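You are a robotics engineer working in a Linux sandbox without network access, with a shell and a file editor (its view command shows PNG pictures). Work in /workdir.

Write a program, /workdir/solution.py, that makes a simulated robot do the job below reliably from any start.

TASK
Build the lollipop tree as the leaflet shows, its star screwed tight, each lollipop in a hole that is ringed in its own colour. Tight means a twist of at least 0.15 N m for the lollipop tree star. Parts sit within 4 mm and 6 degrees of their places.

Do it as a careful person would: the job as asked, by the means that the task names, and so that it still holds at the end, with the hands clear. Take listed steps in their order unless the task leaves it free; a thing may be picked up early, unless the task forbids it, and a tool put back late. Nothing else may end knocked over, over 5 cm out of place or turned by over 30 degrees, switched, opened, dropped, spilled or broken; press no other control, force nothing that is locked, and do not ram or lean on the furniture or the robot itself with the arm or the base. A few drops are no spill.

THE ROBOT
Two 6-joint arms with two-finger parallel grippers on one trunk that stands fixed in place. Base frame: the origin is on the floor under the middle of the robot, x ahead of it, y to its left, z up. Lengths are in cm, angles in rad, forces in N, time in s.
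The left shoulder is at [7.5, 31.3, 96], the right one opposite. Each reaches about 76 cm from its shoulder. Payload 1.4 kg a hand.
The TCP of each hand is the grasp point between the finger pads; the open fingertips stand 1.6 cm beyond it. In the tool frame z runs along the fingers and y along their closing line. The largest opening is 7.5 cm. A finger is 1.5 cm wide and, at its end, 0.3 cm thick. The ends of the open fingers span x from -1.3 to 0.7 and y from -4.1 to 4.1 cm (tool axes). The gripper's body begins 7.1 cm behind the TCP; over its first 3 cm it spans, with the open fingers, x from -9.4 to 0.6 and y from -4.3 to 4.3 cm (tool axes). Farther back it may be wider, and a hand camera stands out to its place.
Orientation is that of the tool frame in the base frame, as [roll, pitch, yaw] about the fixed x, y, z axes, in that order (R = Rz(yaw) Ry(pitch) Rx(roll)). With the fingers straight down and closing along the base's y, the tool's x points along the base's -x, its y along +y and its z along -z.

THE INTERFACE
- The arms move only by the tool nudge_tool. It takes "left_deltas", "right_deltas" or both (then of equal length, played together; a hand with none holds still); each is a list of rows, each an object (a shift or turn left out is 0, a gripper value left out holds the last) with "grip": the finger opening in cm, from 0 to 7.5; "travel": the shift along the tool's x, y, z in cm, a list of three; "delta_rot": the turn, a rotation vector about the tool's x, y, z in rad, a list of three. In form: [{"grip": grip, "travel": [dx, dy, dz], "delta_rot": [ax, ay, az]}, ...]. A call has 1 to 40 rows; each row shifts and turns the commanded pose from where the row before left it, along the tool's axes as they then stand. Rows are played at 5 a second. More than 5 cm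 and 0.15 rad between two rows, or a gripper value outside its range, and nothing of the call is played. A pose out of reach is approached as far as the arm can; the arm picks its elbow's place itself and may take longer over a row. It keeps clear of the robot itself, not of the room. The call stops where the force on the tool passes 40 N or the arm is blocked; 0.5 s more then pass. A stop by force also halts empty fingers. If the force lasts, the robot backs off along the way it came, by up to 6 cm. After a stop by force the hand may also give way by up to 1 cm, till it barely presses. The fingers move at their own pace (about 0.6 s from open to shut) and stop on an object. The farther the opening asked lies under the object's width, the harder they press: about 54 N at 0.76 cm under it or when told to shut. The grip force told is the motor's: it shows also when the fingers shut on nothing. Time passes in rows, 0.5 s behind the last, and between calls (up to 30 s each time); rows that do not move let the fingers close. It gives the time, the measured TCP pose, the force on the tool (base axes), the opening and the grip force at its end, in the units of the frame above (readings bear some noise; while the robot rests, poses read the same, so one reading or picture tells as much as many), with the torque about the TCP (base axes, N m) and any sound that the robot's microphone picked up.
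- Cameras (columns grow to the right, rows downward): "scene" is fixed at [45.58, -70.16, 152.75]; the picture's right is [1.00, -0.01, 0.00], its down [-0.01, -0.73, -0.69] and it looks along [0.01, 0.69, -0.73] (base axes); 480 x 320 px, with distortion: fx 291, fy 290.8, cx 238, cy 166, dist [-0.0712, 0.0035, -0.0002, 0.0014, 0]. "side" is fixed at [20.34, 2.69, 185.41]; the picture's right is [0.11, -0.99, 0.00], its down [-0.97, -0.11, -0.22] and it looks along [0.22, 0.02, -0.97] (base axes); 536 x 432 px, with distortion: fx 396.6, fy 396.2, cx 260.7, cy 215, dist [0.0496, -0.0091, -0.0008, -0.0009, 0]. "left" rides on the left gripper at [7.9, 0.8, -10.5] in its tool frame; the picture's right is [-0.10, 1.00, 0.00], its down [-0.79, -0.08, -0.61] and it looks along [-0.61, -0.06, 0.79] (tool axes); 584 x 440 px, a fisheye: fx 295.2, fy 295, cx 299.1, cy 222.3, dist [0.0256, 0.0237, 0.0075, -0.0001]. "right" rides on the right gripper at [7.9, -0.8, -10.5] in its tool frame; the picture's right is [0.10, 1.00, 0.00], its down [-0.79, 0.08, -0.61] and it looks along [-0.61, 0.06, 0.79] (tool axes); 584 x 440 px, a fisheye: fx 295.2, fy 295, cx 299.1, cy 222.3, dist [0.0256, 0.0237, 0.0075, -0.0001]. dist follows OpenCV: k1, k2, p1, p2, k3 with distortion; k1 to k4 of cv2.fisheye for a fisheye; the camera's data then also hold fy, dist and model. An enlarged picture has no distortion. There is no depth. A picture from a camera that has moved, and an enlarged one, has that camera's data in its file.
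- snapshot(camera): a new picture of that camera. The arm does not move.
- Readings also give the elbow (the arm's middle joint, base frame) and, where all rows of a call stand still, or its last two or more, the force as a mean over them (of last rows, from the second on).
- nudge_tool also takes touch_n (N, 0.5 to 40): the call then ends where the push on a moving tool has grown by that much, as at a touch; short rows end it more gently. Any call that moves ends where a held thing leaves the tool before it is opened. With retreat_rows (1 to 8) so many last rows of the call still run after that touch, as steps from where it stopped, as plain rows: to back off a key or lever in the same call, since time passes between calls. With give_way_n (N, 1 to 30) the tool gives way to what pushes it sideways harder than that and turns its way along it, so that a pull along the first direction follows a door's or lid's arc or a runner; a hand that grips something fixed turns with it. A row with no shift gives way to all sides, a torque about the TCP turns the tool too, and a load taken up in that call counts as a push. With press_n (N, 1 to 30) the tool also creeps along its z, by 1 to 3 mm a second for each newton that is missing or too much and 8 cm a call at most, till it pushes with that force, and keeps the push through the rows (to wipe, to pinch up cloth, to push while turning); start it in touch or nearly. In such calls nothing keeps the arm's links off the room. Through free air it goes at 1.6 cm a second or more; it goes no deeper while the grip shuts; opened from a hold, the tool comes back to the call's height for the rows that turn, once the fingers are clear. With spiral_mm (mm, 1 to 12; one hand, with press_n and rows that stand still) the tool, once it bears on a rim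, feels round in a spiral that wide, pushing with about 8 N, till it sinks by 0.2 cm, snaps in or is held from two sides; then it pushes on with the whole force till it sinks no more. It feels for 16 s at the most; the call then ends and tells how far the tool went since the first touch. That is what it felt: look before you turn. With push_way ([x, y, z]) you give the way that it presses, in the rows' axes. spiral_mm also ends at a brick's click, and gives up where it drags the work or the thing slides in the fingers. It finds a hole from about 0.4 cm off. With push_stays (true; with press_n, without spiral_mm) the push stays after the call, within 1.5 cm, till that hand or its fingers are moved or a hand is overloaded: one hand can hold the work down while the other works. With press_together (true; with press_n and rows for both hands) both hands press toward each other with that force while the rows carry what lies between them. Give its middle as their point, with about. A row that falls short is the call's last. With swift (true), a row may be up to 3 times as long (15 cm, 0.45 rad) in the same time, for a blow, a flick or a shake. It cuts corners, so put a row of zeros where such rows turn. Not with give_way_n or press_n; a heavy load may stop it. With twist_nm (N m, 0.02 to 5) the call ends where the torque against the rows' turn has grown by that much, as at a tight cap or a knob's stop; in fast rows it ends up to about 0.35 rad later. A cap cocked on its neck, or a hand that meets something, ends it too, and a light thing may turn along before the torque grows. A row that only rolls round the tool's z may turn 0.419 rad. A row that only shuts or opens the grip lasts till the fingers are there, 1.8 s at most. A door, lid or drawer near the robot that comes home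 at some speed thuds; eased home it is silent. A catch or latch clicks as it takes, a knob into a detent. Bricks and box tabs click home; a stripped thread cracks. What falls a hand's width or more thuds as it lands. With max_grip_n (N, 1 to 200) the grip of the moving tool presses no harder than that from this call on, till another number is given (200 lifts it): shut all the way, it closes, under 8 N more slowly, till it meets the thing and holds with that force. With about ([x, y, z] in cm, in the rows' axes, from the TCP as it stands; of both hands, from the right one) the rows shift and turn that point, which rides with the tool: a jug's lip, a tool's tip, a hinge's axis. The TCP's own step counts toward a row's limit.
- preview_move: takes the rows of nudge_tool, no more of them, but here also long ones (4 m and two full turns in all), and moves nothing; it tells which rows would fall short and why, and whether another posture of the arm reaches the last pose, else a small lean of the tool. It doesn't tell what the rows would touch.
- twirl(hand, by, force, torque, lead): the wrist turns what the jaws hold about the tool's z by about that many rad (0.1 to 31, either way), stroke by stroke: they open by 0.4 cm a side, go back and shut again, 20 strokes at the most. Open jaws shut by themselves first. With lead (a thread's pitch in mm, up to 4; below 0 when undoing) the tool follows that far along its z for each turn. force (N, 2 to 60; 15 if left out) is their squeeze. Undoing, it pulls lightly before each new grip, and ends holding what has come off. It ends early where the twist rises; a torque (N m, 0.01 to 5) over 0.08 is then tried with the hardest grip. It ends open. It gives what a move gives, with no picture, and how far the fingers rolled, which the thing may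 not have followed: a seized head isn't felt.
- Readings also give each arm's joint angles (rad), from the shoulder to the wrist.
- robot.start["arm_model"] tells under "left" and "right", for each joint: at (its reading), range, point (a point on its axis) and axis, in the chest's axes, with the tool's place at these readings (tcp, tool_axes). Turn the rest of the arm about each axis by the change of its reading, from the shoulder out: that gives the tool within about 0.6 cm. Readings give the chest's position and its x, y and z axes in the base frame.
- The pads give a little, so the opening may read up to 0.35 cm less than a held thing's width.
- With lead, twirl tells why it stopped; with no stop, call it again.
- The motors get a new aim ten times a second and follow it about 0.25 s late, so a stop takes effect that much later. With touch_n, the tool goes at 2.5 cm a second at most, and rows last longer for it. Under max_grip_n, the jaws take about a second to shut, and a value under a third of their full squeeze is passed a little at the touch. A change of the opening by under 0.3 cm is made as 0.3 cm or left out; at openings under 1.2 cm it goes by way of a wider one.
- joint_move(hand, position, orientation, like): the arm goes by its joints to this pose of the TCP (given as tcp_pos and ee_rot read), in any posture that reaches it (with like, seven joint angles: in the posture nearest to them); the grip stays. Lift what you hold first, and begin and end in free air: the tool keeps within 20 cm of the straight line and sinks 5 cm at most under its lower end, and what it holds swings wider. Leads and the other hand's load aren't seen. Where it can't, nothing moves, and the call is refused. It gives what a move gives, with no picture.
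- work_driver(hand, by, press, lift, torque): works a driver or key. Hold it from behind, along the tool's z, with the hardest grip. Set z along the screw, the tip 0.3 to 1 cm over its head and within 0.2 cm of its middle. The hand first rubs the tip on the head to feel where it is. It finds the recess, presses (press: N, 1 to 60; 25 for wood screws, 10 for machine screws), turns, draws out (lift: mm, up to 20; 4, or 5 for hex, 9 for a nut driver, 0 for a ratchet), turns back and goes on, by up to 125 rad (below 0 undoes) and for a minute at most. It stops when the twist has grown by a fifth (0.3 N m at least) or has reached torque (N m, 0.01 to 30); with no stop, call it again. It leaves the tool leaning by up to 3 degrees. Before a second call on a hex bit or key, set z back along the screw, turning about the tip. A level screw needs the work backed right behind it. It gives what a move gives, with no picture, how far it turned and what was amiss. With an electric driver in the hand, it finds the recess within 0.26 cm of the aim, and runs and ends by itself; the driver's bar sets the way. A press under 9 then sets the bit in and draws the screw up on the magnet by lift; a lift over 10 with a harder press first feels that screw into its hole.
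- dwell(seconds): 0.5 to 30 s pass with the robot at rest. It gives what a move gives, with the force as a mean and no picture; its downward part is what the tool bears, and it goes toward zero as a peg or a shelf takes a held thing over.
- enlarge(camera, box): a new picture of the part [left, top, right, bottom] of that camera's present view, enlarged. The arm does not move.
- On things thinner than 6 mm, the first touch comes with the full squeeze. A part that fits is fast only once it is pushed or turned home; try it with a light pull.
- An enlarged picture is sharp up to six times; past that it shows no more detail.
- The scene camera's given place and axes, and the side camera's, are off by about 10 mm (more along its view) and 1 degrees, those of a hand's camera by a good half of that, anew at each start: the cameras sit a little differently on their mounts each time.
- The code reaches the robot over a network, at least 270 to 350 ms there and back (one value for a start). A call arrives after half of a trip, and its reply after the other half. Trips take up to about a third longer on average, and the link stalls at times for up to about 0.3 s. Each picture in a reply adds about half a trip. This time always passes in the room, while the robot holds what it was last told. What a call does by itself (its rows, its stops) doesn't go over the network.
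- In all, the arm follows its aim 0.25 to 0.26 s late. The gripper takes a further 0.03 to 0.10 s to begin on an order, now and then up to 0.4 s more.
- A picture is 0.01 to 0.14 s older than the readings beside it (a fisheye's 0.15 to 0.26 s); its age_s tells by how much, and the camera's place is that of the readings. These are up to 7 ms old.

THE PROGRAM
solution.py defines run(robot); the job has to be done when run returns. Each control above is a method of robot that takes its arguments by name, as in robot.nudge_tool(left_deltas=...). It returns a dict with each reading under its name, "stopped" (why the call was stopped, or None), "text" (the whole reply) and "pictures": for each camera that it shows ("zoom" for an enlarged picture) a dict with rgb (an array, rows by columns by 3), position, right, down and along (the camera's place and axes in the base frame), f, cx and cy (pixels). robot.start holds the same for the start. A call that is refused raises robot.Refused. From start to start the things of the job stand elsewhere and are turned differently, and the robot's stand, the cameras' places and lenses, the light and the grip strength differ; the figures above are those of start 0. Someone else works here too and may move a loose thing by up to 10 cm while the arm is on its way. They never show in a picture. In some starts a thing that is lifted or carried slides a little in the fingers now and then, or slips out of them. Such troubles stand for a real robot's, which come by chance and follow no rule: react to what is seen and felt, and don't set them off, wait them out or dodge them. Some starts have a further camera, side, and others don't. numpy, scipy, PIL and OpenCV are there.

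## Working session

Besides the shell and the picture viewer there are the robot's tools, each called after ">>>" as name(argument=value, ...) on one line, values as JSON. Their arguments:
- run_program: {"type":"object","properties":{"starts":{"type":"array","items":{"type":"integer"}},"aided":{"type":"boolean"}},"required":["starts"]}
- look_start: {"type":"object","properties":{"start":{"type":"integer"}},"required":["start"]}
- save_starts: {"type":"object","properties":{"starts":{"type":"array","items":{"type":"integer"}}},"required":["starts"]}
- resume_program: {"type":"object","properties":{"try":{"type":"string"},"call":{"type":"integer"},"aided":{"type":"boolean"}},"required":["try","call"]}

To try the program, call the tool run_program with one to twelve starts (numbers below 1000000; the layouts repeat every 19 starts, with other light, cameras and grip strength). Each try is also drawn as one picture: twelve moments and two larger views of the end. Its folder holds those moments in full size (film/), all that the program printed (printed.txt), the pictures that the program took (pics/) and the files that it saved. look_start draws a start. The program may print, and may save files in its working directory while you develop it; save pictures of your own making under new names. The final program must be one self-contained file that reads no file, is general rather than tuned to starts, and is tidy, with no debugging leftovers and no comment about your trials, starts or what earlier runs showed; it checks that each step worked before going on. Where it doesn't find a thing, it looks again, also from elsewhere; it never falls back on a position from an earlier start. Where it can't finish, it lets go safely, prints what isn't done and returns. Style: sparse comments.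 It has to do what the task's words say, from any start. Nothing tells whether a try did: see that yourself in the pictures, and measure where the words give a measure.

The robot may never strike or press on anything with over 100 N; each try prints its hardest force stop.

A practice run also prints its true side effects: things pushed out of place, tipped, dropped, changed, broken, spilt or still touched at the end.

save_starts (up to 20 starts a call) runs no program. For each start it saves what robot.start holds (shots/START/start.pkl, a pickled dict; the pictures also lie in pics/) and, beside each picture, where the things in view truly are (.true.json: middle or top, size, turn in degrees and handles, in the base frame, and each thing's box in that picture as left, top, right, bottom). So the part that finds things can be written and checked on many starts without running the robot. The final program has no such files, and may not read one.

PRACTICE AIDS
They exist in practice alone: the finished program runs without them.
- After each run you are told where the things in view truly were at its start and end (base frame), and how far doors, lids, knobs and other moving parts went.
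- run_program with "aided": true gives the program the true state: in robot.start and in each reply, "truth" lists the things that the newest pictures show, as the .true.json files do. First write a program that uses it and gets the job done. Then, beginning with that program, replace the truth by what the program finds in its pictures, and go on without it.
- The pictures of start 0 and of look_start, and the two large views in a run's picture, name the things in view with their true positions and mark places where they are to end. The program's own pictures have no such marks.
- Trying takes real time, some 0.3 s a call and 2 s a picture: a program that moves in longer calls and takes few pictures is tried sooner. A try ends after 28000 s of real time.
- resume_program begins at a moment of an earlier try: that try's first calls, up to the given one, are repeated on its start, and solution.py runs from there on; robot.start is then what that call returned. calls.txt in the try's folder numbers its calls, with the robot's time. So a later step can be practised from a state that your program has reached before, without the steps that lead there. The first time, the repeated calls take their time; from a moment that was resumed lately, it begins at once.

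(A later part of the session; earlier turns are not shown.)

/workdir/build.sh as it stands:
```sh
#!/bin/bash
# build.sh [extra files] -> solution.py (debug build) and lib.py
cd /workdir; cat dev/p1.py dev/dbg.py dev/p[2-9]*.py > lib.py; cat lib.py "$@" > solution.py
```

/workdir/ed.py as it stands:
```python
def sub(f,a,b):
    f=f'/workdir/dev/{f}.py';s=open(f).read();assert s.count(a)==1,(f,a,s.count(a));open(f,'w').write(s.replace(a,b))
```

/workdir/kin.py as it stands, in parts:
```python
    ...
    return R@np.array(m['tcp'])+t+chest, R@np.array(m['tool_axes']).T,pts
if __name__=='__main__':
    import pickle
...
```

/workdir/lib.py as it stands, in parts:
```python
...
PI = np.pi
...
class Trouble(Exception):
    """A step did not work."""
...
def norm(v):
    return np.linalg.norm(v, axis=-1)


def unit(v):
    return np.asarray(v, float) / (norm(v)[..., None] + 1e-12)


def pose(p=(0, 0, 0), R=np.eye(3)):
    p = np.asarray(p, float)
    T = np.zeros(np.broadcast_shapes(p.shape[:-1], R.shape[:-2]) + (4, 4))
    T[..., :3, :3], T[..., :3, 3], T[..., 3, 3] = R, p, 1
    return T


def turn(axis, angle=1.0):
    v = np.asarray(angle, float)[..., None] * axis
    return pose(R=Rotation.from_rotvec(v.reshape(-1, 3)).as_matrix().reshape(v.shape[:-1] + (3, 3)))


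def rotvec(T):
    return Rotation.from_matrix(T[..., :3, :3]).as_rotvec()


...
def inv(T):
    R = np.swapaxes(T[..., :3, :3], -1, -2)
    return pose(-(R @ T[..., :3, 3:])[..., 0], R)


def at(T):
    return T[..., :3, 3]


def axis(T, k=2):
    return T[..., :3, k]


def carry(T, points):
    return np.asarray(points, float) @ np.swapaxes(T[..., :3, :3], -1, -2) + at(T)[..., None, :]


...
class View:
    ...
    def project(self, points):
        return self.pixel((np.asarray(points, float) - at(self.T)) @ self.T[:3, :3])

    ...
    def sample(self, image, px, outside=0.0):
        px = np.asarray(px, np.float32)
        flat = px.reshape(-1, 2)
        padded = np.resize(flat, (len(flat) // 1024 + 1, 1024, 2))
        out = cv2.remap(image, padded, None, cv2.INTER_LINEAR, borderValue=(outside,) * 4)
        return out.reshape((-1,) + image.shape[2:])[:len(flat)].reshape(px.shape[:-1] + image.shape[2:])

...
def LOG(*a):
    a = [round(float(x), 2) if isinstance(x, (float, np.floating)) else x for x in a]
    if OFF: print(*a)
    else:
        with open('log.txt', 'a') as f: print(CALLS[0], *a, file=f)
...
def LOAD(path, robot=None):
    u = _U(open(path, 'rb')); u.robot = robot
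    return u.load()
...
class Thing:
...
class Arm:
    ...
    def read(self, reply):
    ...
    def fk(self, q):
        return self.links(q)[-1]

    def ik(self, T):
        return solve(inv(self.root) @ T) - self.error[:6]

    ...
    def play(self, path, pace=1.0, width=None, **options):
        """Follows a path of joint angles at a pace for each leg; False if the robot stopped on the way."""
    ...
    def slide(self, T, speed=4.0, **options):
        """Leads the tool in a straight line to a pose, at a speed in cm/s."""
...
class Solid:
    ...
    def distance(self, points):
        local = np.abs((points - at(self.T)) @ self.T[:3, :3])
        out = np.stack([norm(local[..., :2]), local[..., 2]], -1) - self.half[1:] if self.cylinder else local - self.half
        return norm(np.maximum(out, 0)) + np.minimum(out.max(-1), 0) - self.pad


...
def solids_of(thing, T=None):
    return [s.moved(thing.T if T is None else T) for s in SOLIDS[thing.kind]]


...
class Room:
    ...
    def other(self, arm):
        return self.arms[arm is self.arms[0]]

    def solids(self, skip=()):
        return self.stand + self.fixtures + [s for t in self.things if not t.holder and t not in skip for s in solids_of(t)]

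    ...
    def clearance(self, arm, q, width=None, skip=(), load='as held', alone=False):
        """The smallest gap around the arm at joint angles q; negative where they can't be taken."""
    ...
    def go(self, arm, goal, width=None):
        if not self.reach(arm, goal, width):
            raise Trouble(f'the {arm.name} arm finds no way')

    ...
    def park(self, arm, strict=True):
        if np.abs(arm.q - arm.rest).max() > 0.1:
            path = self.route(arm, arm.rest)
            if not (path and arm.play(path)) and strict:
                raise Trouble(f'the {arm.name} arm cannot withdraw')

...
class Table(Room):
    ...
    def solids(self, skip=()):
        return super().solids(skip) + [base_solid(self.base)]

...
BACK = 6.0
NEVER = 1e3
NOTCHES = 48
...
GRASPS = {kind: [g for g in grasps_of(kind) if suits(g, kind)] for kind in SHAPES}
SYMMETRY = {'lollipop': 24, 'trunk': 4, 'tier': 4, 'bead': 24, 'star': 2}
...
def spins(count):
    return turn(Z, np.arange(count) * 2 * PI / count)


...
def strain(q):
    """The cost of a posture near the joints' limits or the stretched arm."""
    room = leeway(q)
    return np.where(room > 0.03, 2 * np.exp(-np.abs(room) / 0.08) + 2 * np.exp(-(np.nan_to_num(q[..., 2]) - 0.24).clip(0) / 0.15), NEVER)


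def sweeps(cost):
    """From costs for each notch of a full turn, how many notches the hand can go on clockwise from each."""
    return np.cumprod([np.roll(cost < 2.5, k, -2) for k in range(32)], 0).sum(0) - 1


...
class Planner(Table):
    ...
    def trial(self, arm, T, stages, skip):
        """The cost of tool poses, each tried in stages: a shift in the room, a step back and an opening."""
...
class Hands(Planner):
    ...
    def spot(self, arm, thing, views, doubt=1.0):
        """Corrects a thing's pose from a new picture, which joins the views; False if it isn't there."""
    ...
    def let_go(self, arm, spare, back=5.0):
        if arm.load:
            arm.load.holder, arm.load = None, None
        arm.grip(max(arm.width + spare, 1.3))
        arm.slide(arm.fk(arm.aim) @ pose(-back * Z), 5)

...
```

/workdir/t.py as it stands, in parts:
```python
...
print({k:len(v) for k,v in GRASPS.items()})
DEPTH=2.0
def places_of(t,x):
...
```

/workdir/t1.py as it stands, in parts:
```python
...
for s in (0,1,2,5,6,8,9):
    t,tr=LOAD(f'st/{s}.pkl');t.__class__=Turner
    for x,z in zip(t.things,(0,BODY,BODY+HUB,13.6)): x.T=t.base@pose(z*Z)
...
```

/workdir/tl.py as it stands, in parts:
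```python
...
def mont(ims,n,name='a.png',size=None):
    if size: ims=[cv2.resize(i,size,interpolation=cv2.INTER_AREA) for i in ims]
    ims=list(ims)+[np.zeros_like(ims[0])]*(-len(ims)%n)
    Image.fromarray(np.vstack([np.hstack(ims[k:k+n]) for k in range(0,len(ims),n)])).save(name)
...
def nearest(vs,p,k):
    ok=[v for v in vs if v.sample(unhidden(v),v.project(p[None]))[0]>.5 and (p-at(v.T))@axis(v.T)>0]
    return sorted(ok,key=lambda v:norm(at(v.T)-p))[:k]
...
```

>>> resume_program(try="026_start4", call=435, aided=true)

```text
start 4: the program crashed; ended at 997 s after 167 calls; force stops 0; side effects: none; picture: runs/027_start4/film.png
truly, at the start (base frame, cm): lollipop tree trunk middle [38.0, 20.0, 83.0], turned -90.0 degrees; lollipop tree upper tier middle [36.7, 30.1, 76.4], turned 99.0 degrees; lollipop tree bead middle [38.0, -16.0, 76.2], turned -90.0 degrees; red ball lollipop middle [70.7, 32.7, 74.9], turned 162.0 degrees; orange ball lollipop middle [56.6, -22.4, 79.3], turned -90.0 degrees; green ball lollipop middle [49.4, -28.6, 79.3], turned -90.0 degrees; blue ball lollipop middle [60.5, 43.4, 75.3], turned 99.0 degrees; purple ball lollipop middle [54.7, -39.7, 76.2], turned -109.0 degrees; red ball lollipop middle [61.2, 24.0, 75.3], turned 131.0 degrees; orange ball lollipop middle [41.6, 43.4, 75.3], turned -160.0 degrees; green ball lollipop middle [60.8, -39.1, 76.2], turned -118.0 degrees; blue ball lollipop middle [56.6, 26.4, 79.3], turned -90.0 degrees; purple ball lollipop middle [47.5, 40.8, 76.2], turned 49.0 degrees; pink ball lollipop middle [49.6, -16.5, 79.3], turned -90.0 degrees; pink ball lollipop middle [53.9, 44.7, 76.2], turned -24.0 degrees; pink ball lollipop middle [56.4, -16.4, 79.3],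 turned -90.0 degrees
truly, at the end (base frame, cm): lollipop tree trunk middle [48.6, 3.1, 83.6], turned -158.0 degrees; lollipop tree upper tier middle [48.6, 3.1, 86.5], turned 113.0 degrees; lollipop tree bead middle [48.6, 3.0, 89.4], turned -136.0 degrees; red ball lollipop middle [70.7, 32.7, 74.9], turned 162.0 degrees; orange ball lollipop middle [56.7, -22.3, 79.3], turned -89.0 degrees; green ball lollipop middle [49.3, -28.7, 79.3], turned -89.0 degrees; blue ball lollipop middle [60.5, 43.4, 75.3], turned 99.0 degrees; purple ball lollipop middle [54.7, -39.7, 76.2], turned -109.0 degrees; red ball lollipop middle [61.2, 24.0, 75.3], turned 131.0 degrees; orange ball lollipop middle [41.6, 43.4, 75.3], turned -160.0 degrees; green ball lollipop middle [60.8, -39.1, 76.2], turned -118.0 degrees; blue ball lollipop middle [56.7, 26.3, 79.3], turned -89.0 degrees; purple ball lollipop middle [47.5, 40.8, 76.2], turned 49.0 degrees; pink ball lollipop middle [49.5, -16.5, 79.3], turned -90.0 degrees; pink ball lollipop middle [53.9, 44.7, 76.2], turned -24.0 degrees; pink ball lollipop middle [56.3, -16.3, 79.3], turned -90.0 degrees
Traceback (most recent call last):
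  File "solution.py", line 1859, in run
    if not t.take(a,x,g,G,3.2,views): LOG('missed');return
           ~~~~~~^^^^^^^^^^^^^^^^^^^
  File "solution.py", line 1634, in take
    arm.slide(bias @ thing.T @ G @ pose(-2.5 * Z), 6, width=max(opening, 4))
    ~~~~~~~~~^^^^^^^^^^^^^^^^^^^^^^^^^^^^^^^^^^^^^^^^^^^^^^^^^^^^^^^^^^^^^^^
  File "solution.py", line 961, in slide
    raise Trouble(f'the {self.name} arm cannot go straight on')
<run_path>.Trouble: the right arm cannot go straight on
```

```bash
cd /workdir; grep -v -e 'spot' -e ' take ' runs/027_start4/log.txt | cut -c1-700
```

```text
1 1.17
31 4:0.6,1.17,0.12,17 22:0.8,1.17,0.08,17 41:0.5,1.17,0.06,17 60:0.7,1.17,0.06,17 79:0.7,1.17,0.11,17 98:0.6,1.17,0.06,17
36 STROKE 0 left 9 star [ 0.15 -0.03 13.44] ([48.5, 2.0, 83.6], 0, -94.0) 813.3
43    width 1.17 1.12 16.2
61 4:0.4,1.17,0.07,16 22:0.3,1.17,0.04,16 41:0.2,1.17,0.06,16 60:0.2,1.17,0.03,16
66 STROKE 1 right 15 star [ 0.03  0.06 13.54] ([48.5, 2.0, 83.6], 0, -94.0) 862.9
73    width 1.17 1.12 19.8
93 71:1.4,1.17,0.39,20 ([48.4, 2.0, 83.6], 1, -96.0) 
96 79:1.6,1.19,0.35,20 ([48.4, 2.0, 83.6], 1, -96.0) 
98 82:1.5,1.19,0.49,21 ([48.4, 2.0, 83.6], 1, -97.0) 
100 86:1.6,1.22,0.38,17 ([48.4, 2.0, 83.6], 1, -98.0) 
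102 90:2.0,1.24,0.46,18 ([48.4, 2.0, 83.6], 0, -98.0) 
104 94:1.8,1.26,0.36,19 ([48.3, 2.0, 83.6], 0, -100.0) 
106 98:1.9,1.28,0.39,16 ([48.2, 2.1, 83.6], 0, -102.0) 
108 101:1.6,1.31,0.42,18 ([48.1, 2.1, 83.6], 0, -104.0) 
110 105:1.7,1.31,0.43,19 ([48.1, 2.3, 83.6], 0, -107.0) 
112 109:1.5,1.31,0.53,19 ([48.0, 2.4, 83.6], 0, -111.0) 
114 112:1.6,1.31,0.53,18 ([48.0, 2.5, 83.6], 0, -114.0) 
114 4:0.7,1.17,0.06,19 22:0.7,1.17,0.11,20 41:0.7,1.17,0.12,20 60:0.9,1.17,0.16,20 79:1.6,1.19,0.35,20 98:1.9,1.28,0.39,16
119 STROKE 2 left 9 star [-0.33  0.5  13.39] ([48.0, 2.5, 83.6], 0, -109.0) 935.6
127    width 1.17 1.12 16.5
130 8:1.3,1.19,0.23,17 ([48.1, 2.5, 83.6], 1, -113.0) 
132 11:1.8,1.24,0.42,19 ([48.1, 2.6, 83.6], 1, -114.0) 
134 15:1.5,1.29,0.41,19 ([48.1, 2.6, 83.6], 1, -115.0) 
136 19:2.2,1.31,0.44,16 ([48.1, 2.7, 83.6], 0, -118.0) 
138 22:2.3,1.34,0.42,18 ([48.2, 2.8, 83.6], 0, -120.0) 
140 26:2.7,1.34,0.44,18 ([48.2, 3.0, 83.6], 0, -123.0) 
142 30:2.5,1.34,0.48,18 ([48.3, 3.1, 83.6], 0, -127.0) 
144 34:2.6,1.34,0.44,17 ([48.4, 3.2, 83.6], 0, -130.0) 
146 38:2.4,1.33,0.41,17 ([48.4, 3.1, 83.6], 0, -134.0) 
148 41:2.5,1.34,0.42,18 ([48.4, 3.2, 83.6], 0, -137.0) 
150 45:2.7,1.34,0.54,18 ([48.5, 3.2, 83.6], 0, -140.0) 
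152 49:2.5,1.34,0.45,18 ([48.5, 3.2, 83.6], 0, -144.0) 
154 52:2.3,1.34,0.39,18 ([48.5, 3.2, 83.6], 0, -148.0) 
156 56:2.1,1.34,0.49,18 ([48.6, 3.2, 83.6], 0, -152.0) 
158 60:2.1,1.34,0.53,18 ([48.6, 3.2, 83.6], 0, -155.0) 
160 64:1.9,1.34,0.54,18 ([48.6, 3.2, 83.6], 0, -159.0) 
162 68:2.0,1.34,0.51,18 ([48.6, 3.2, 83.6], 0, -163.0) 
162 4:0.4,1.17,0.13,16 22:2.3,1.34,0.42,18 41:2.5,1.34,0.42,18 60:2.1,1.34,0.53,18
166    go right 1 [51.37 -2.82 97.48] off 0.78
167 STROKE 3 right 17 star [ 0.26  1.13 13.59] ([48.6, 3.1, 83.6], 0, -158.0) 996.3
```

```bash
cd /workdir
cat > dev/p8a.py <<'E'


# ---------------------------------------------------------------- the star

PLATE = [g for g in GRASPS['star'] if g.zone == 'plate' and g.finish < NEVER]
NOTCH = 2 * PI / NOTCHES
TIGHT = 0.27


class Turner(Fitter):
    def best_stroke(self, star):
        """Arm, grasp, its pose on the star and the number of notches for the next clockwise stroke."""
        T = star.T @ spins(NOTCHES)[:, None] @ np.array([g.G for g in PLATE])
        stages = [(0 * Z, 0, 2.7), (0 * Z, 2.5, 4), (0 * Z, BACK, 5)]
        reach = sweeps(np.array([self.trial(arm, T, stages, [star]) for arm in self.arms]))
        onward = reach.max((0, 2))
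        onward = np.maximum(onward, np.roll(onward, NOTCHES // 2))
        options = [(n + 0.8 * min(onward[spin - n + d] for d in (-1, 0, 1)) - 2 * PLATE[k].finish, a, k, spin, n)
                   for a, k, spin in itertools.product((0, 1), range(len(PLATE)), (0, NOTCHES // 2)) for n in range(1, reach[a, spin, k] + 1)]
        if not options:
            raise Trouble('the star is out of reach')
        _, a, k, spin, n = max(options)
        return self.arms[a], PLATE[k], spins(NOTCHES)[spin] @ PLATE[k].G, n

    def stroke(self, arm, notches):
        """Turns the held star clockwise and lets it go; gives the twist beyond the arm's friction if that is tight, else 0."""
        star = arm.load
        start = pose(at(arm.fk(arm.aim)) - at(arm.T) - 0.2 * Z) @ star.T
        turned, firm = 0.0, []
        while turned < notches - 0.1 and len(firm) < 6 and (len(firm) < 2 or np.mean(firm[-2:]) < TIGHT):
            steps = turned + np.linspace(0, 0.4 if firm else min(3, notches - turned), 2 if firm else 4)[1:]
            path = arm.ik(start @ turn(Z, -steps * NOTCH) @ arm.hold)
            arm.play(list(path), **({} if firm else {'twist_nm': 0.18}))
            turned = steps[-1] if not arm.stopped else max(turned + 0.3, -rotvec(inv(start) @ star.T)[2] / NOTCH)
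            net = arm.torque[2] - np.median(arm.idle_twist)
            firm = firm + [net] if net > 0.15 or (arm.stopped and not firm) else []
            LOG('      turn', turned * 7.5, 'w', arm.width, 'M', arm.torque[2], 'net', net) if firm else 0  #D
            if not firm:
                arm.idle_twist.append(arm.torque[2])
        self.let_go(arm, 1.8)
        twist_felt = np.mean(firm[-2:]) if len(firm) > 1 else 0
        return twist_felt if twist_felt >= TIGHT or len(firm) == 6 else 0

    def tighten(self, star):
        """Screws the star down, the hands taking turns."""
        for _ in range(40):
            arm, grasp, G, notches = self.best_stroke(star)
            self.park(self.other(arm))
            self.go(arm, arm.ik(star.T @ G @ pose(-BACK * Z)), 4.0)
            if not self.spot(arm, star, [], 2):
                raise Trouble('the star is not on the rod')
            LOG('stroke', arm.name, notches, at(inv(self.base) @ star.T), arm.robot.clock)  #D
            arm.slide(pose(at(arm.fk(arm.aim)) - at(arm.T)) @ star.T @ G, 6)
            if self.close(arm, star, grasp, 4.0) and self.stroke(arm, notches):
                return
        raise Trouble('the star does not get tight')
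E
python - <<'E'
from ed import sub
sub('p3',"        self.load, self.hold, self.grasp = None, None, None\n","        self.load, self.hold, self.grasp = None, None, None\n        self.idle_twist = [0.1]\n")
sub('p7',"""        LOG('   take', arm.name, grasp.zone, 'off', at(inv(thing.T @ G) @ arm.T), np.degrees(rotvec(inv(thing.T @ G) @ arm.T)))  #D
        width =""","""        LOG('   take', arm.name, grasp.zone, 'off', at(inv(thing.T @ G) @ arm.T), np.degrees(rotvec(inv(thing.T @ G) @ arm.T)))  #D
        return self.close(arm, thing, grasp, opening)

    def close(self, arm, thing, grasp, opening):
        width =""")
sub('dbg',"a.robot = robot; a.read(robot.start)","a.robot = robot; a.read(robot.start); a.__dict__.setdefault('idle_twist', [.1])")
E
./build.sh; sed -i 's/DEPTH=2.0//; s/D=1.6/D=1.5/; s/;D=2$/;D=1.5/' t.py; export OMP_NUM_THREADS=1 OPENBLAS_NUM_THREADS=1; (python t.py 0 1 2 3 4 5 6 7 8 > o1.txt & python t.py 9 10 13 14 15 16 17 18 > o2.txt; wait); cat o1.txt o2.txt | awk '/SET/ || /NO PICK/ {print; next} {n=split($0,a,"]"); split(a[3],b," "); if (b[1]+0>9) print}' | cut -c1-150; grep -A18 'SET 4' o1.txt
```

```text
SET 0 [48.53  3.17 77.54]
   trunk            [-9. 25. -1.] [ 0.5  0.9 -0. ] 13.3 left shaft 90 open 0.8 look 6.9 [0.1, 0.1] t 3.4 0.2
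   star [  9.24 -39.23  -0.72] [-0.01 -0.97 -0.25] NO PICK [np.float64(0.5), np.float64(0.6)]
   red lollipop     [16. 32. -2.] [ 0.4 -0.9  0. ] 13.8 left stick 90 open 0.8 look 9.1 [2.1, 4.4] t 1.7 0.4
   red lollipop     [11. 25. -1.] [-0.8 -0.5  0.3] 13.0 left stick 75 open 0.8 look 8.1 [0.6, 0.6] t 0.5 0.3
   blue lollipop    [11. 41. -1.] [ 0.2  0.9 -0.3] 12.0 left ball 120 open 1.6 look 9.2 [0.5, 4.7] t 0.2 0.2
   blue lollipop    [ 4. 27. -1.] [-0.3  0.9 -0. ] 11.4 left stick 90 open 0.8 look 4.9 [0.6, 0.6] t 0.5 0.3
SET 1 [43.33  7.21 77.49]
   trunk            [-21.  24.  -2.] [0. 0. 1.] 13.3 left body 60 open 1.6 look 5.6 [0.1, 0.1] t 0.0 0.1
   red lollipop     [24. 13. -2.] [-0.5  0.8  0.1] 13.3 left ball 30 open 1.6 look 8.9 [0.9, 1.3] t 0.2 0.2
   blue lollipop    [-4. 15. -1.] [ 0. -1.  0.] 11.5 left ball 100 open 1.6 look 8.2 [0.4, 4.5] t 0.3 0.4
   blue lollipop    [-9. 44. -2.] [-0.  1.  0.] 10.4 left ball 54 open 0.8 look 2.9 [0.6, 0.6] t 0.5 0.3
   purple lollipop  [-5. 42. -1.] [-1.  -0.3  0. ] 11.0 left ball 70 open 1.6 look 8.4 [0.5, 4.7] t 0.3 0.1
   pink lollipop    [ 14. -44.  -2.] [ 1.  -0.1 -0. ] 12.1 right stick 120 open 0.8 look 4.1 [0.2, 0.5] t 0.5 0.3
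SET 2 [53.9  -4.22 77.37]
   red lollipop     [-6. 21. -1.] [ 0.7 -0.7 -0. ] 13.4 left stick 90 open 1.6 look 11.0 [10.8, 6.6] t 0.2 0.2
   orange lollipop [ 3.78 19.17 -1.03] [ 0.18 -0.98 -0.06] NO PICK [np.float64(5.1), np.float64(0.9)]
   purple lollipop  [ 10. -40.  -0.] [-0.9  0.5  0.1] 10.5 right ball 60 open 1.6 look 8.2 [0.7, 0.6] t 0.4 0.3
SET 3 [48.64  6.76 77.48]
   red lollipop     [12. 17. -1.] [ 0.3 -0.9 -0. ] 17.0 left ball 99 open 0.8 look 11.1 [2.2, 5.6] t 0.2 0.3
   red lollipop     [ 6. 41. -1.] [-0.9  0.4 -0. ] 9.6 left stick 75 open 1.6 look 4.4 [0.5, 0.5] t 0.5 0.3
   blue lollipop    [-5. 17. -1.] [ 0.4 -0.9  0. ] 11.0 left ball 99 open 1.6 look 8.5 [0.5, 4.7] t 0.3 0.4
   purple lollipop  [  8. -30.   5.] [0.1 0.  1. ] 11.6 left ball 64 open 1.6 look 9.1 [0.7, 4.9] t 0.2 0.1
SET 4 [49.69  2.42 77.32]
   star             [ -5. -39.  -0.] [ 0.9 -0.5 -0.2] 11.1 right hub 135 open 0.8 look 4.7 [0.5, 0.6] t 0.1 0.2
   red lollipop     [15. 24. -2.] [ 0.8  0.7 -0. ] 18.6 left ball 110 open 0.8 look 10.6 [2.7, 5.6] t 0.2 0.3
   orange lollipop  [-8. 44. -2.] [-0.3  0.9 -0.1] 9.5 left stick 90 open 1.6 look 5.0 [0.6, 0.6] t 0.5 0.3
   green lollipop   [  9. -40.  -1.] [-0.9  0.4  0. ] 9.4 right stick 60 open 1.6 look 6.6 [0.6, 0.8] t 0.4 0.3
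   blue lollipop    [15. 42. -2.] [ 1.   0.2 -0. ] 13.5 left ball 120 open 1.6 look 9.4 [0.6, 0.6] t 0.4 0.3
   purple lollipop  [ 1. 37. -1.] [ 0.8 -0.7  0. ] 11.2 left ball 81 open 1.6 look 8.9 [0.7, 4.9] t 0.3 0.2
SET 5 [42.75  9.   77.92]
   red lollipop     [22. 22. -2.] [ 0.5  0.8 -0. ] 13.4 left stick 120 open 0.8 look 6.3 [0.9, 2.1] t 0.2 0.3
   orange lollipop  [  0. -40.  -1.] [-1.  -0.1  0. ] 12.3 right ball 70 open 1.6 look 8.6 [0.6, 0.6] t 0.4 0.3
   blue lollipop    [-3. 23. -1.] [ 1.  -0.2  0. ] 10.7 left ball 90 open 1.6 look 8.2 [0.5, 4.5] t 0.2 0.2
   purple lollipop  [17. 19. -2.] [ 1.   0.2 -0. ] 12.3 left ball 100 open 1.6 look 8.4 [0.5, 4.7] t 0.2 0.1
   pink lollipop    [ 5. 45. -2.] [0.1 1.  0. ] 10.0 left ball 90 open 1.6 look 7.7 [0.2, 0.5] t 0.4 0.2
SET 6 [37.56  6.2  77.7 ]
   tier [-16.5   35.3   -2.15] [0. 0. 1.] NO PICK [np.float64(0.3), np.float64(0.6)]
   orange lollipop  [  6. -45.  -2.] [ 0.3 -1.  -0. ] 10.5 right ball 54 open 1.6 look 3.6 [0.7, 0.6] t 0.3 0.2
   blue lollipop    [-15.  20.  -1.] [-0.9 -0.5 -0. ] 14.8 left stick 105 open 1.6 look 12.4 [0.5, 4.5] t 0.3 0.2
   blue lollipop [ 5.05 25.61 -0.85] [-0.18 -0.96  0.21] NO PICK [np.float64(0.6), np.float64(0.6)]
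SET 7 [48.39  6.7  77.42]
   red lollipop [ 1.22 33.98 -0.9 ] [-0.58  0.82  0.02] NO PICK [np.float64(0.6), np.float64(0.5)]
   blue lollipop [10.58 17.04 -0.92] [-0.82 -0.57  0.01] NO PICK [np.float64(0.5), np.float64(4.7)]
   blue lollipop    [ 4. 28. -1.] [-0.  1.  0.] 9.1 left stick 90 open 0.8 look 4.4 [0.6, 0.6] t 0.5 0.3
   purple lollipop  [  8. -30.   5.] [0. 0. 1.] 10.5 left ball 70 open 1.6 look 8.6 [0.7, 4.8] t 0.2 0.1
   pink lollipop    [-2. 22. -1.] [-0.2 -1.   0. ] 16.6 left stick 105 open 0.8 look 6.1 [1.1, 0.5] t 0.3 0.5
   pink lollipop    [ -1. -44.  -2.] [ 0.7 -0.7  0. ] 12.7 right ball 90 open 1.6 look 8.0 [0.3, 0.4] t 0.5 0.3
SET 8 [38.22  1.54 77.33]
   red lollipop     [ 1. 41. -1.] [0.3 0.9 0. ] 11.6 left ball 81 open 1.6 look 8.6 [0.7, 0.7] t 0.3 0.3
   orange lollipop  [ 3. 46. -2.] [ 0.7  0.7 -0. ] 11.8 left ball 90 open 1.6 look 8.6 [0.7, 0.5] t 0.4 0.3
SET 9 [42.65  1.3  77.84]
   red lollipop     [12. 16. -1.] [ 0.3 -1.  -0. ] 11.3 left ball 110 open 1.6 look 8.9 [0.9, 1.0] t 1.7 0.4
   red lollipop     [ 2. 48. -2.] [ 0.2  1.  -0. ] 10.7 left stick 105 open 1.6 look 7.1 [0.6, 0.5] t 0.5 0.3
   green lollipop   [  3. -40.  -1.] [ 1.  -0.1  0. ] 10.0 right stick 90 open 1.6 look 5.7 [1.2, 0.5] t 0.3 0.3
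   green lollipop [ 14.42 -39.65  -2.09] [ 0.99 -0.16  0.01] NO PICK [np.float64(0.6), np.float64(0.6)]
   blue lollipop    [-4. 16. -1.] [ 0.1 -1.   0.1] 10.6 left stick 90 open 1.6 look 7.6 [0.5, 2.9] t 0.3 0.4
SET 10 [39.19  1.44 77.25]
   red lollipop     [12. 18. -1.] [ 0.1 -1.  -0. ] 9.8 left stick 105 open 0.8 look 5.2 [0.7, 0.9] t 0.4 0.3
   green lollipop   [  6. -45.  -2.] [ 0.5 -0.9 -0. ] 12.1 right ball 99 open 1.6 look 8.3 [1.1, 0.6] t 0.3 0.2
   pink lollipop    [ 12. -45.  -2.] [ 0.8 -0.6  0. ] 15.4 right stick 120 open 1.6 look 6.2 [0.3, 0.2] t 0.4 0.2
SET 13 [47.85  1.08 77.5 ]
   red lollipop     [17. 23. -2.] [ 0.  1. -0.] 11.1 left stick 90 open 0.8 look 6.4 [2.3, 2.2] t 0.2 0.2
   green lollipop [ 13.99 -41.4   -1.98] [ 0.91 -0.4  -0.03] NO PICK [np.float64(0.6), np.float64(0.7)]
SET 14 [46.87  8.29 77.84]
   red lollipop     [16. 27. -2.] [ 0.1  1.  -0. ] 13.5 left stick 90 open 1.6 look 10.3 [1.5, 5.6] t 0.3 0.3
   red lollipop     [13. 47. -2.] [ 0.9 -0.4  0. ] 9.4 left stick 105 open 1.6 look 4.5 [0.6, 0.5] t 0.4 0.2
   blue lollipop    [ 0. 40. -1.] [-0.9 -0.3  0. ] 10.7 left ball 90 open 1.6 look 8.4 [0.5, 4.5] t 0.3 0.1
   purple lollipop [ 4.39 25.9  -0.87] [-0.22 -0.98  0.05] NO PICK [np.float64(0.7), np.float64(4.9)]
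SET 15 [48.01  2.17 77.47]
   trunk [-1.85 20.72 -0.84] [-0.02  1.   -0.01] NO PICK [np.float64(0.1), np.float64(0.1)]
   orange lollipop  [-3. 45. -2.] [ 0.1  1.  -0. ] 10.6 left ball 90 open 1.6 look 8.1 [0.6, 0.6] t 0.4 0.2
   purple lollipop  [  8. -30.   5.] [0. 0. 1.] 22.7 right stick 45 open 0.8 look 17.6 [0.7, 4.9] t 0.2 0.1
   pink lollipop [ 4.19 26.51 -0.83] [ 0.25 -0.97  0.02] NO PICK [np.float64(0.3), np.float64(0.5)]
SET 16 [43.57  2.34 77.37]
   star             [  7. -43.  -3.] [-0.9 -0.3  0.4] 10.5 right plate 40 open 1.6 look 8.4 [0.2, 0.2] t 0.1 0.1
   green lollipop   [  2. -39.  -1.] [ 1.  -0.1 -0.2] 9.8 right ball 100 open 1.6 look 8.2 [1.6, 0.5] t 0.3 0.2
   blue lollipop    [-7. 44. -2.] [-1. -0.  0.] 10.9 left stick 90 open 1.6 look 7.4 [0.5, 2.7] t 0.2 0.2
   blue lollipop    [12. 46. -2.] [ 0.8  0.6 -0. ] 12.1 left stick 105 open 1.6 look 6.8 [0.7, 0.6] t 0.3 0.2
   purple lollipop  [  8. -30.   6.] [0. 0. 1.] 10.4 left ball 64 open 1.6 look 8.6 [0.7, 4.9] t 0.2 0.1
SET 17 [43.55  6.7  77.39]
   star [ -7.67 -42.2   -0.59] [ 0.98  0.1  -0.19] NO PICK [np.float64(0.1), np.float64(0.5)]
   red lollipop     [ 6. 40. -1.] [0. 1. 0.] 11.0 left ball 54 open 0.8 look 4.6 [0.7, 0.5] t 0.3 0.3
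   purple lollipop  [ 8. 46. -2.] [ 0.9  0.3 -0. ] 10.2 left stick 90 open 1.6 look 4.8 [0.5, 0.6] t 0.5 0.2
   pink lollipop    [-1. 47. -2.] [0.7 0.8 0. ] 10.5 left ball 90 open 1.6 look 8.2 [0.3, 0.3] t 0.5 0.2
SET 18 [43.79  5.85 77.52]
   red lollipop     [-3. 16. -1.] [-0.3 -1.  -0. ] 12.1 left stick 90 open 0.8 look 6.0 [1.1, 1.3] t 0.2 0.4
   red lollipop     [ 1. 47. -2.] [ 0.6  0.8 -0. ] 10.8 left stick 105 open 0.8 look 5.3 [0.7, 0.5] t 0.4 0.3
   purple lollipop [ 4.62 32.76 -0.83] [-0.21  0.98  0.04] NO PICK [np.float64(0.7), np.float64(4.9)]
SET 4 [49.69  2.42 77.32]
   trunk            [-10.  19.  -1.] [-0.1 -0.1  1. ] 0.6 left shaft 30 open 1.6 look 0.1 [0.1, 0.1] t 0.1 0.0
   tier             [-12.  28.  -2.] [ 0. -0.  1.] 1.9 left hub 30 open 1.6 look 1.3 [1.3, 1.4] t 0.1 0.0
   bead             [-11. -18.  -2.] [0. 0. 1.] 2.8 right side 30 open 1.6 look 1.3 [1.3, 1.3] t 0.3 0.1
   star             [ -5. -39.  -0.] [ 0.9 -0.5 -0.2] 11.1 right hub 135 open 0.8 look 4.7 [0.5, 0.6] t 0.1 0.2
   red lollipop     [15. 24. -2.] [ 0.8  0.7 -0. ] 18.6 left ball 110 open 0.8 look 10.6 [2.7, 5.6] t 0.2 0.3
   red lollipop     [21. 28. -2.] [-0.4 -0.9  0.1] 8.7 left ball 50 open 0.8 look 1.8 [0.6, 0.6] t 0.4 0.2
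   orange lollipop  [  8. -24.   5.] [-0.  0.  1.] 2.3 right ball 31 open 1.6 look 0.9 [5.0, 0.8] t 0.2 0.3
   orange lollipop  [-8. 44. -2.] [-0.3  0.9 -0.1] 9.5 left stick 90 open 1.6 look 5.0 [0.6, 0.6] t 0.5 0.3
   green lollipop   [  1. -31.   5.] [-0. -0.  1.] 1.9 right ball 15 open 1.6 look 0.5 [2.0, 0.5] t 0.3 0.4
   green lollipop   [  9. -40.  -1.] [-0.9  0.4  0. ] 9.4 right stick 60 open 1.6 look 6.6 [0.6, 0.8] t 0.4 0.3
   blue lollipop    [ 8. 24.  5.] [ 0. -0.  1.] 1.9 left ball 15 open 1.6 look 0.5 [0.5, 4.7] t 0.3 0.2
   blue lollipop    [15. 42. -2.] [ 1.   0.2 -0. ] 13.5 left ball 120 open 1.6 look 9.4 [0.6, 0.6] t 0.4 0.3
   purple lollipop  [ 1. 37. -1.] [ 0.8 -0.7  0. ] 11.2 left ball 81 open 1.6 look 8.9 [0.7, 4.9] t 0.3 0.2
   purple lollipop  [  3. -41.  -1.] [-0.9  0.3 -0. ] 7.9 right stick 60 open 1.6 look 5.1 [0.5, 0.6] t 0.4 0.2
   pink lollipop    [  1. -18.   5.] [0. 0. 1.] 2.0 right ball 31 open 1.6 look 0.5 [2.2, 0.5] t 0.2 0.2
   pink lollipop    [  8. -18.   5.] [-0.  0.  1.] 2.7 left ball 44 open 1.6 look 0.9 [0.5, 3.3] t 0.2 0.1
   pink lollipop    [  1. -25.   5.] [-0.  -0.1  1. ] 1.5 right ball 30 open 1.6 look 0.5 [0.4, 0.3] t 0.3 0.2
   pink lollipop    [ 4. 40. -1.] [-0.4 -0.9  0. ] 6.1 left stick 90 open 1.6 look 4.7 [0.3, 0.5] t 0.3 0.1
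```

```bash
cd /workdir; cat > t2.py <<'E'
exec(open('tl.py').read())
CASES=[(0,'star',(9,-39)),(2,'orange',(4,19)),(6,'tier',(-16,35)),(6,'blue',(5,26)),(7,'red',(1,34)),(7,'blue',(10,17)),(9,'green',(14,-40)),(13,'green',(14,-41)),(14,'purple',(4,26)),(15,'trunk',(-2,21)),(15,'pink',(4,26)),(17,'star',(-8,-42)),(18,'purple',(5,33))]
def case(s,name,xy):
    t,tr=LOAD(f'st/{s}.pkl');t.__class__=Turner
    for y in t.things: y.pieces=Thing(y.kind,y.T,y.colour if y.kind=='lollipop' else None).pieces
    x=min([y for y in t.things if name in y.name],key=lambda y:norm(at(inv(t.base)@y.T)[:2]-xy))
    return t,x
if __name__=='__main__':
  ims=[]
  for c in CASES:
    t,x=case(*c);m=at(x.T)+axis(x.T)*{'lollipop':-3,'trunk':6}.get(x.kind,2)
    v=min(nearest(t.views,m,8),key=lambda v:norm(at(v.T)-m)*(2+unit(m-at(v.T))[2]))
    P=np.stack([*np.meshgrid(m[0]+np.linspace(11,-11,330),m[1]+np.linspace(11,-11,330),indexing='ij'),np.full((330,330),m[2])],-1)
    im=v.sample(v.rgb,v.project(P)).copy()
    for so in t.solids([x]):
        d=so.distance(P);im[np.abs(d)<.04]=(255,0,255)
    for so in solids_of(x): im[np.abs(so.distance(P))<.04]=(0,255,0)
    cv2.putText(im,f'{c[0]} {c[1]}',(5,20),0,.7,(255,255,0),2);ims.append(im)
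  mont(ims,5)
E
python t2.py
```

```text
(no output)
```

View /workdir/a.png

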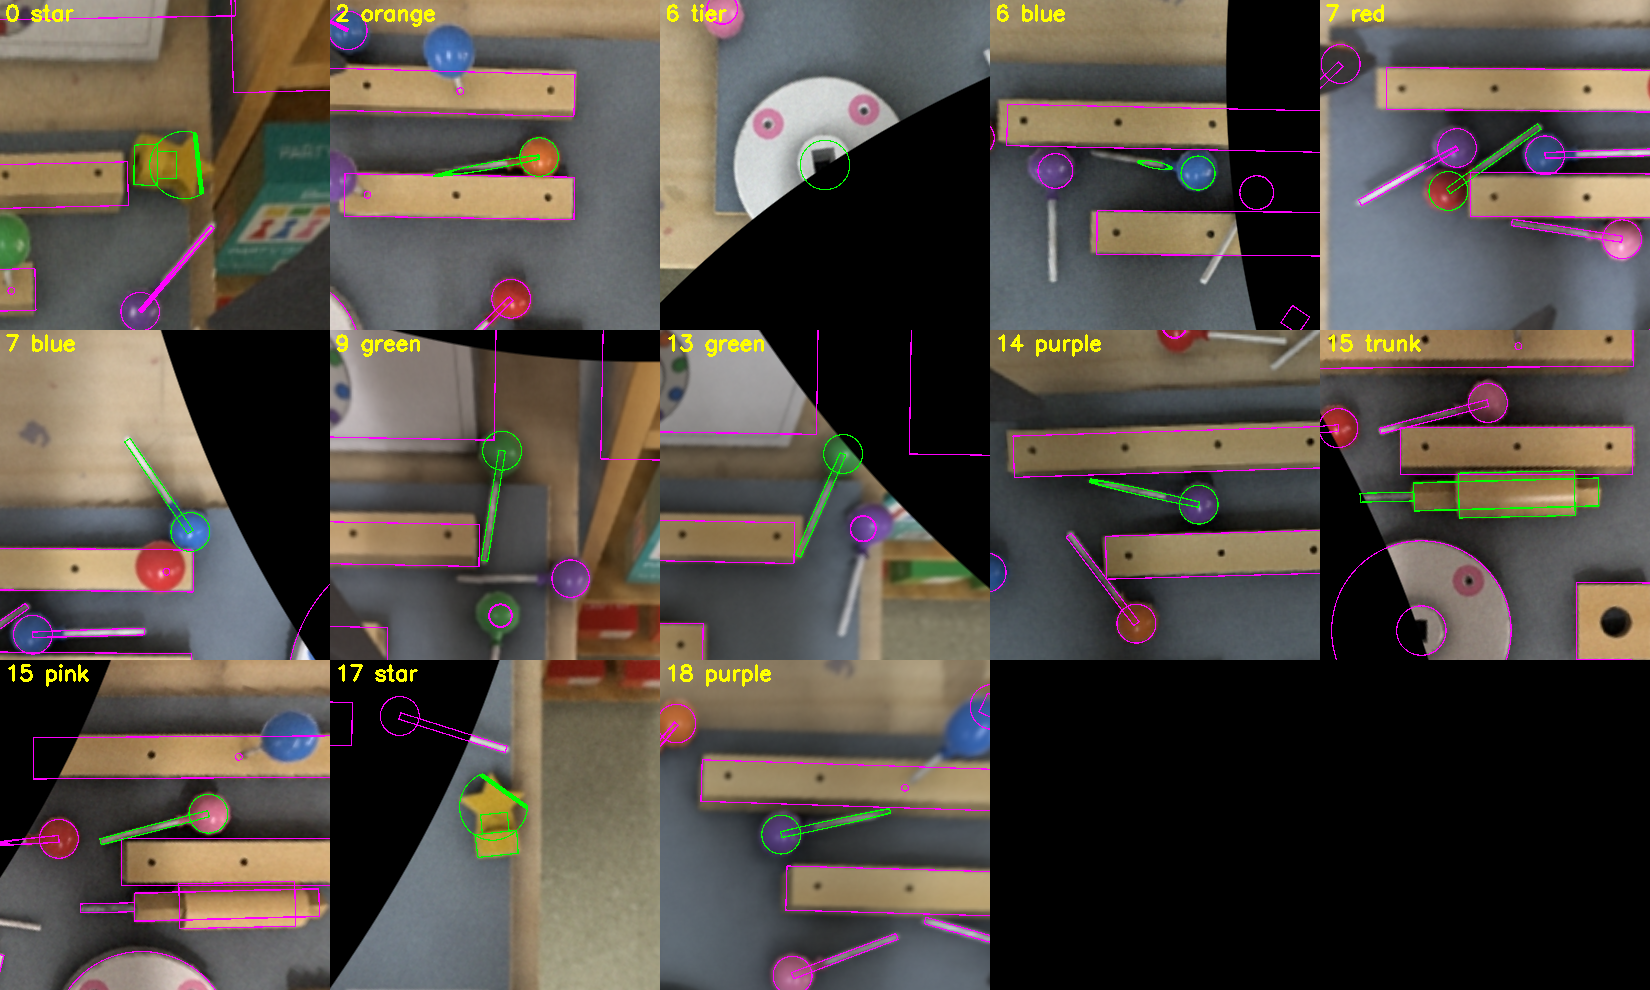

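```bash
cd /workdir; cat > t3.py <<'E'
__name__='x';exec(open('t2.py').read())
def desc(g):
    M=inv(g.G);a=axis(M);return f'{g.zone} sl{np.degrees(np.arctan2(-a[0],-a[2])):.0f} sk{np.degrees(np.arcsin(a[1])):.0f} h{carry(g.G,[g.point])[0,2]:.1f} d{g.point[2]}'
for c in CASES:
    t,x=case(*c);gr=GRASPS[x.kind];G=spins(SYMMETRY[x.kind])[:,None]@np.array([g.G for g in gr]);T=x.T@G;W=np.array([g.width for g in gr])
    print(c,at(x.T))
    for skip in ([x],t.things):
      res=[]
      for arm in t.arms:
        for w in set(W):
            ch=np.argwhere((W==w)&(axis(T)[...,2]<-.1));TT=T[tuple(ch.T)]
            st=[(0*Z,b,w+.8) for b in (0,1,2,3.5)]+[(0*Z,BACK,5),(4*Z,0,w)]
            qs=[arm.ik(pose(s)@TT@pose(-b*Z)) for s,b,_ in st];ok=np.max([strain(q) for q in qs],0)<NEVER
            if not ok.any(): continue
            gp=np.array([t.clearance(arm,q[ok],ww,skip,None,alone=True) for q,(_,_,ww) in zip(qs,st)])
            k=gp.min(0).argmax();g=gr[ch[ok][k][1]]
            body=arm.body(qs[gp[:,k].argmin()][ok][k],st[gp[:,k].argmin()][2])[0];S=t.solids(skip);D=np.array([s.distance(body[:,:3])-body[:,3] for s in S]);i,j=np.unravel_index(D.argmin(),D.shape)
            res.append((round(gp.min(0)[k],2),arm.name,desc(g),gp[:,k].round(1),axis(TT[ok][k]).round(1),'solid',S[i].half.round(1),'at',carry(inv(TT[ok][k]),[body[j,:3]])[0].round(1)))
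      for r in sorted(res,key=lambda r:-r[0])[:2 if skip is t.things else 1]: print('    all ' if len(skip)==1 else '    fix ',*r)
E
python t3.py
```

```text
(0, 'star', (9, -39)) [ 58.69 -35.83  76.81]
    all  -0.34 right hub sl-90 sk0 h0.7 d0.9 [-0.3  0.1  0.7  0.6  0.4  1.2] [ 0.2  0.2 -0.9] solid [ 1.5 10.9  1.2] at [-1.3  2.   0.5]
    fix  -0.34 right hub sl-90 sk0 h0.7 d0.9 [-0.3  0.1  0.7  0.6  0.4  1.2] [ 0.2  0.2 -0.9] solid [ 1.5 10.9  1.2] at [-1.3  2.   0.5]
(2, 'orange', (4, 19)) [58.19 14.84 76.34]
    all  -0.59 left stick sl105 sk0 h-3.2 d0.95 [-0.6 -0.5  0.2  1.6  2.2  2.3] [ 0.2 -0.2 -1. ] solid [1.4 7.7 1.2] at [ 0.4 -0.9  0.5]
    fix  -0.59 left stick sl105 sk0 h-3.2 d0.95 [-0.6 -0.5  0.2  1.6  3.   2.3] [ 0.2 -0.2 -1. ] solid [1.4 7.7 1.2] at [ 0.4 -0.9  0.5]
    fix  -0.76 right ball sl40 sk-30 h0.0 d0.9 [-0.8 -0.6 -0.4  0.1  0.3  1.4] [ 0.3  0.8 -0.5] solid [15.9 42.9  1.5] at [-0.6 -1.9  1.5]
(6, 'tier', (-16, 35)) [21.67 41.77 75.54]
    all  -0.32 left hub sl0 sk0 h2.0 d1.6 [-0.3  0.6  0.8  0.8  0.6  1. ] [-0. -0. -1.] solid [24.2 46.   5. ] at [  5.5   0.  -11.6]
    fix  -0.32 left hub sl0 sk0 h2.0 d1.6 [-0.3  0.6  0.8  0.8  0.6  1. ] [-0. -0. -1.] solid [24.2 46.   5. ] at [  5.5   0.  -11.6]
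(6, 'blue', (5, 26)) [43.05 31.72 76.85]
    all  -0.14 left stick sl-75 sk0 h-3.2 d0.95 [-0.1  0.3  0.6  0.9  1.2  2. ] [ 0.3  0.  -1. ] solid [15.9 42.9  1.5] at [0.5 0.8 1.5]
    fix  -0.14 left stick sl-75 sk0 h-3.2 d0.95 [-0.1  0.3  0.6  1.6  2.7  2. ] [ 0.3  0.  -1. ] solid [15.9 42.9  1.5] at [0.5 0.8 1.5]
    fix  -0.17 left ball sl30 sk-40 h0.0 d0.9 [-0.2  0.1  0.3  0.6  2.2  2.3] [ 0.3  0.4 -0.8] solid [15.9 42.9  1.5] at [-0.6 -1.9  1.5]
(7, 'red', (1, 34)) [49.83 40.67 76.51]
    all  -0.13 left stick sl-90 sk0 h-4.2 d0.95 [-0.1 -0.   0.5  1.7  3.   2.4] [-0.1 -0.  -1. ] solid [1.5 7.8 1.2] at [ 0.4 -0.9  0.5]
    fix  0.34 left ball sl80 sk30 h0.0 d0.85 [0.3 0.5 1.  2.3 3.  2.5] [-0.1 -0.2 -1. ] solid [1.5 7.8 1.2] at [0.5 1.8 1.5]
    fix  0.3 left stick sl-75 sk0 h-6.2 d0.95 [0.3 0.6 0.7 1.4 3.  2.7] [ 0.3 -0.1 -1. ] solid [15.8 43.   1.5] at [ 0.5 -0.8  1.5]
(7, 'blue', (10, 17)) [59.07 23.67 76.5 ]
    all  1.21 left stick sl-60 sk0 h-6.2 d0.95 [1.2 1.3 1.5 1.5 1.3 3. ] [ 0.4  0.3 -0.9] solid [37.8 69.5  3.6] at [ 0.5 -0.8  1.5]
    fix  1.22 left stick sl-60 sk0 h-5.2 d0.95 [1.2 1.9 2.4 3.  3.  3. ] [ 0.4  0.3 -0.9] solid [37.8 69.5  3.6] at [ 0.5 -0.8  1.5]
    fix  -0.52 left ball sl-10 sk-40 h0.0 d0.9 [-0.5  0.1  0.3  1.2  2.5  1.7] [ 0.8  0.2 -0.6] solid [15.8 43.   1.5] at [ 0.5 -1.9  1.5]
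(9, 'green', (14, -40)) [ 56.2  -38.65  75.75]
    all  -0.43 right ball sl120 sk0 h0.0 d0.85 [-0.4  0.4  0.9  1.4  0.7  1.3] [ 0.5 -0.  -0.9] solid [18.  22.3 12.8] at [-0.6  1.8  1.5]
    fix  -0.43 right ball sl120 sk0 h0.0 d0.85 [-0.4  0.4  0.9  1.4  0.7  1.3] [ 0.5 -0.  -0.9] solid [18.  22.3 12.8] at [-0.6  1.8  1.5]
    fix  -0.67 right stick sl90 sk0 h-4.2 d0.95 [-0.7 -0.2 -0.1  0.3  0.1  0.5] [ 0.  0. -1.] solid [18.  22.3 12.8] at [-7.9  2.  -6. ]
(13, 'green', (14, -41)) [ 61.08 -40.57  75.52]
    all  -0.41 right stick sl105 sk0 h-4.2 d0.95 [-0.4 -0.   0.1  0.3  0.2 -0.1] [ 0.2 -0.1 -1. ] solid [15.9 42.9  1.5] at [0.5 0.8 1.5]
    fix  -0.41 right stick sl105 sk0 h-4.2 d0.95 [-0.4 -0.   0.1  0.3  0.2 -0.1] [ 0.2 -0.1 -1. ] solid [15.9 42.9  1.5] at [0.5 0.8 1.5]
    fix  -0.95 right ball sl120 sk0 h0.0 d0.85 [-0.9 -0.7 -0.5 -0.3 -0.2 -0.7] [ 0.4 -0.2 -0.9] solid [19.2 28.5 90. ] at [-7.9 -3.  -6. ]
(14, 'purple', (4, 26)) [50.43 34.32 76.97]
    all  0.27 left stick sl-75 sk0 h-3.2 d0.95 [0.3 0.6 1.  1.7 3.  2.5] [ 0.2  0.2 -1. ] solid [ 1.4 10.7  1.2] at [-1.3 -0.9  0.5]
    fix  0.27 left stick sl-75 sk0 h-3.2 d0.95 [0.3 0.6 1.  1.7 3.  2.5] [ 0.2  0.2 -1. ] solid [ 1.4 10.7  1.2] at [-1.3 -0.9  0.5]
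    fix  -0.29 left ball sl110 sk0 h0.0 d0.85 [-0.3 -0.2 -0.1  1.3  3.   2.2] [-0.1 -0.4 -0.9] solid [1.4 7.7 1.2] at [-1.3 -1.9  0.5]
(15, 'trunk', (-2, 21)) [46.1  22.89 76.63]
    all  -0.5 left shaft sl80 sk0 h9.4 d0.3 [-0.5 -0.3  0.2  0.5  1.1  1.9] [ 0.7 -0.2 -0.7] solid [6.  6.  0.9] at [-2.1  2.  -3.1]
    fix  -0.45 left shaft sl60 sk0 h9.4 d0.3 [-0.4  0.2  0.8  1.8  2.4  2. ] [ 0.6 -0.5 -0.6] solid [15.8 42.8  1.5] at [-0.6  1.3  1.5]
    fix  -0.68 left body sl90 sk0 h2.5 d0.7 [-0.7  0.1  0.8  1.9  2.   2.3] [ 0.7  0.  -0.7] solid [15.8 42.8  1.5] at [-0.6  2.1  1.5]
(15, 'pink', (4, 26)) [52.12 28.7  76.65]
    all  -0.4 left stick sl-75 sk0 h-3.2 d0.95 [-0.4 -0.1  0.5  1.8  2.3  2.4] [-0.1  0.2 -1. ] solid [1.6 7.8 1.2] at [-1.3  0.9  0.5]
    fix  -0.38 left stick sl90 sk0 h-3.2 d0.95 [-0.4 -0.2  0.5  2.   3.   2.5] [-0.1 -0.  -1. ] solid [1.6 7.8 1.2] at [ 0.4 -0.9  0.5]
    fix  -0.38 left ball sl60 sk-30 h0.0 d0.85 [-0.4 -0.3 -0.2  1.   2.8  2.1] [ 0.   0.4 -0.9] solid [1.6 7.8 1.2] at [ 0.2 -2.1 -0.9]
(17, 'star', (-8, -42)) [ 35.6  -35.45  76.8 ]
    all  -0.25 right hub sl120 sk0 h0.7 d0.9 [-0.2  0.5  1.3  1.2  0.3  2.6] [ 0.4 -0.5 -0.8] solid [15.9 43.   1.5] at [0.5 1.9 1.5]
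    fix  -0.25 right hub sl120 sk0 h0.7 d0.9 [-0.2  0.5  1.3  1.2  0.3  2.6] [ 0.4 -0.5 -0.8] solid [15.9 43.   1.5] at [0.5 1.9 1.5]
    fix  -0.44 left hub sl-105 sk0 h0.7 d0.9 [-0.4  0.2  0.9  1.9  2.9  3. ] [ 0.2 -0.7 -0.7] solid [15.9 43.   1.5] at [ 0.5 -1.9  1.5]
(18, 'purple', (5, 33)) [49.29 38.48 76.69]
    all  0.16 left stick sl-45 sk0 h-3.2 d0.95 [0.2 0.5 0.8 1.2 2.  2.2] [ 0.3 -0.6 -0.7] solid [15.9 42.9  1.5] at [ 0.5 -0.8  1.5]
    fix  0.16 left stick sl-45 sk0 h-3.2 d0.95 [0.2 0.5 0.8 1.2 2.  2.2] [ 0.3 -0.6 -0.7] solid [15.9 42.9  1.5] at [ 0.5 -0.8  1.5]
    fix  -0.11 left ball sl80 sk30 h0.0 d0.85 [-0.1  0.2  0.2  1.1  3.   2.1] [ 0.4 -0.  -0.9] solid [ 1.4 10.7  1.2] at [-0.9 -1.9  1. ]
```

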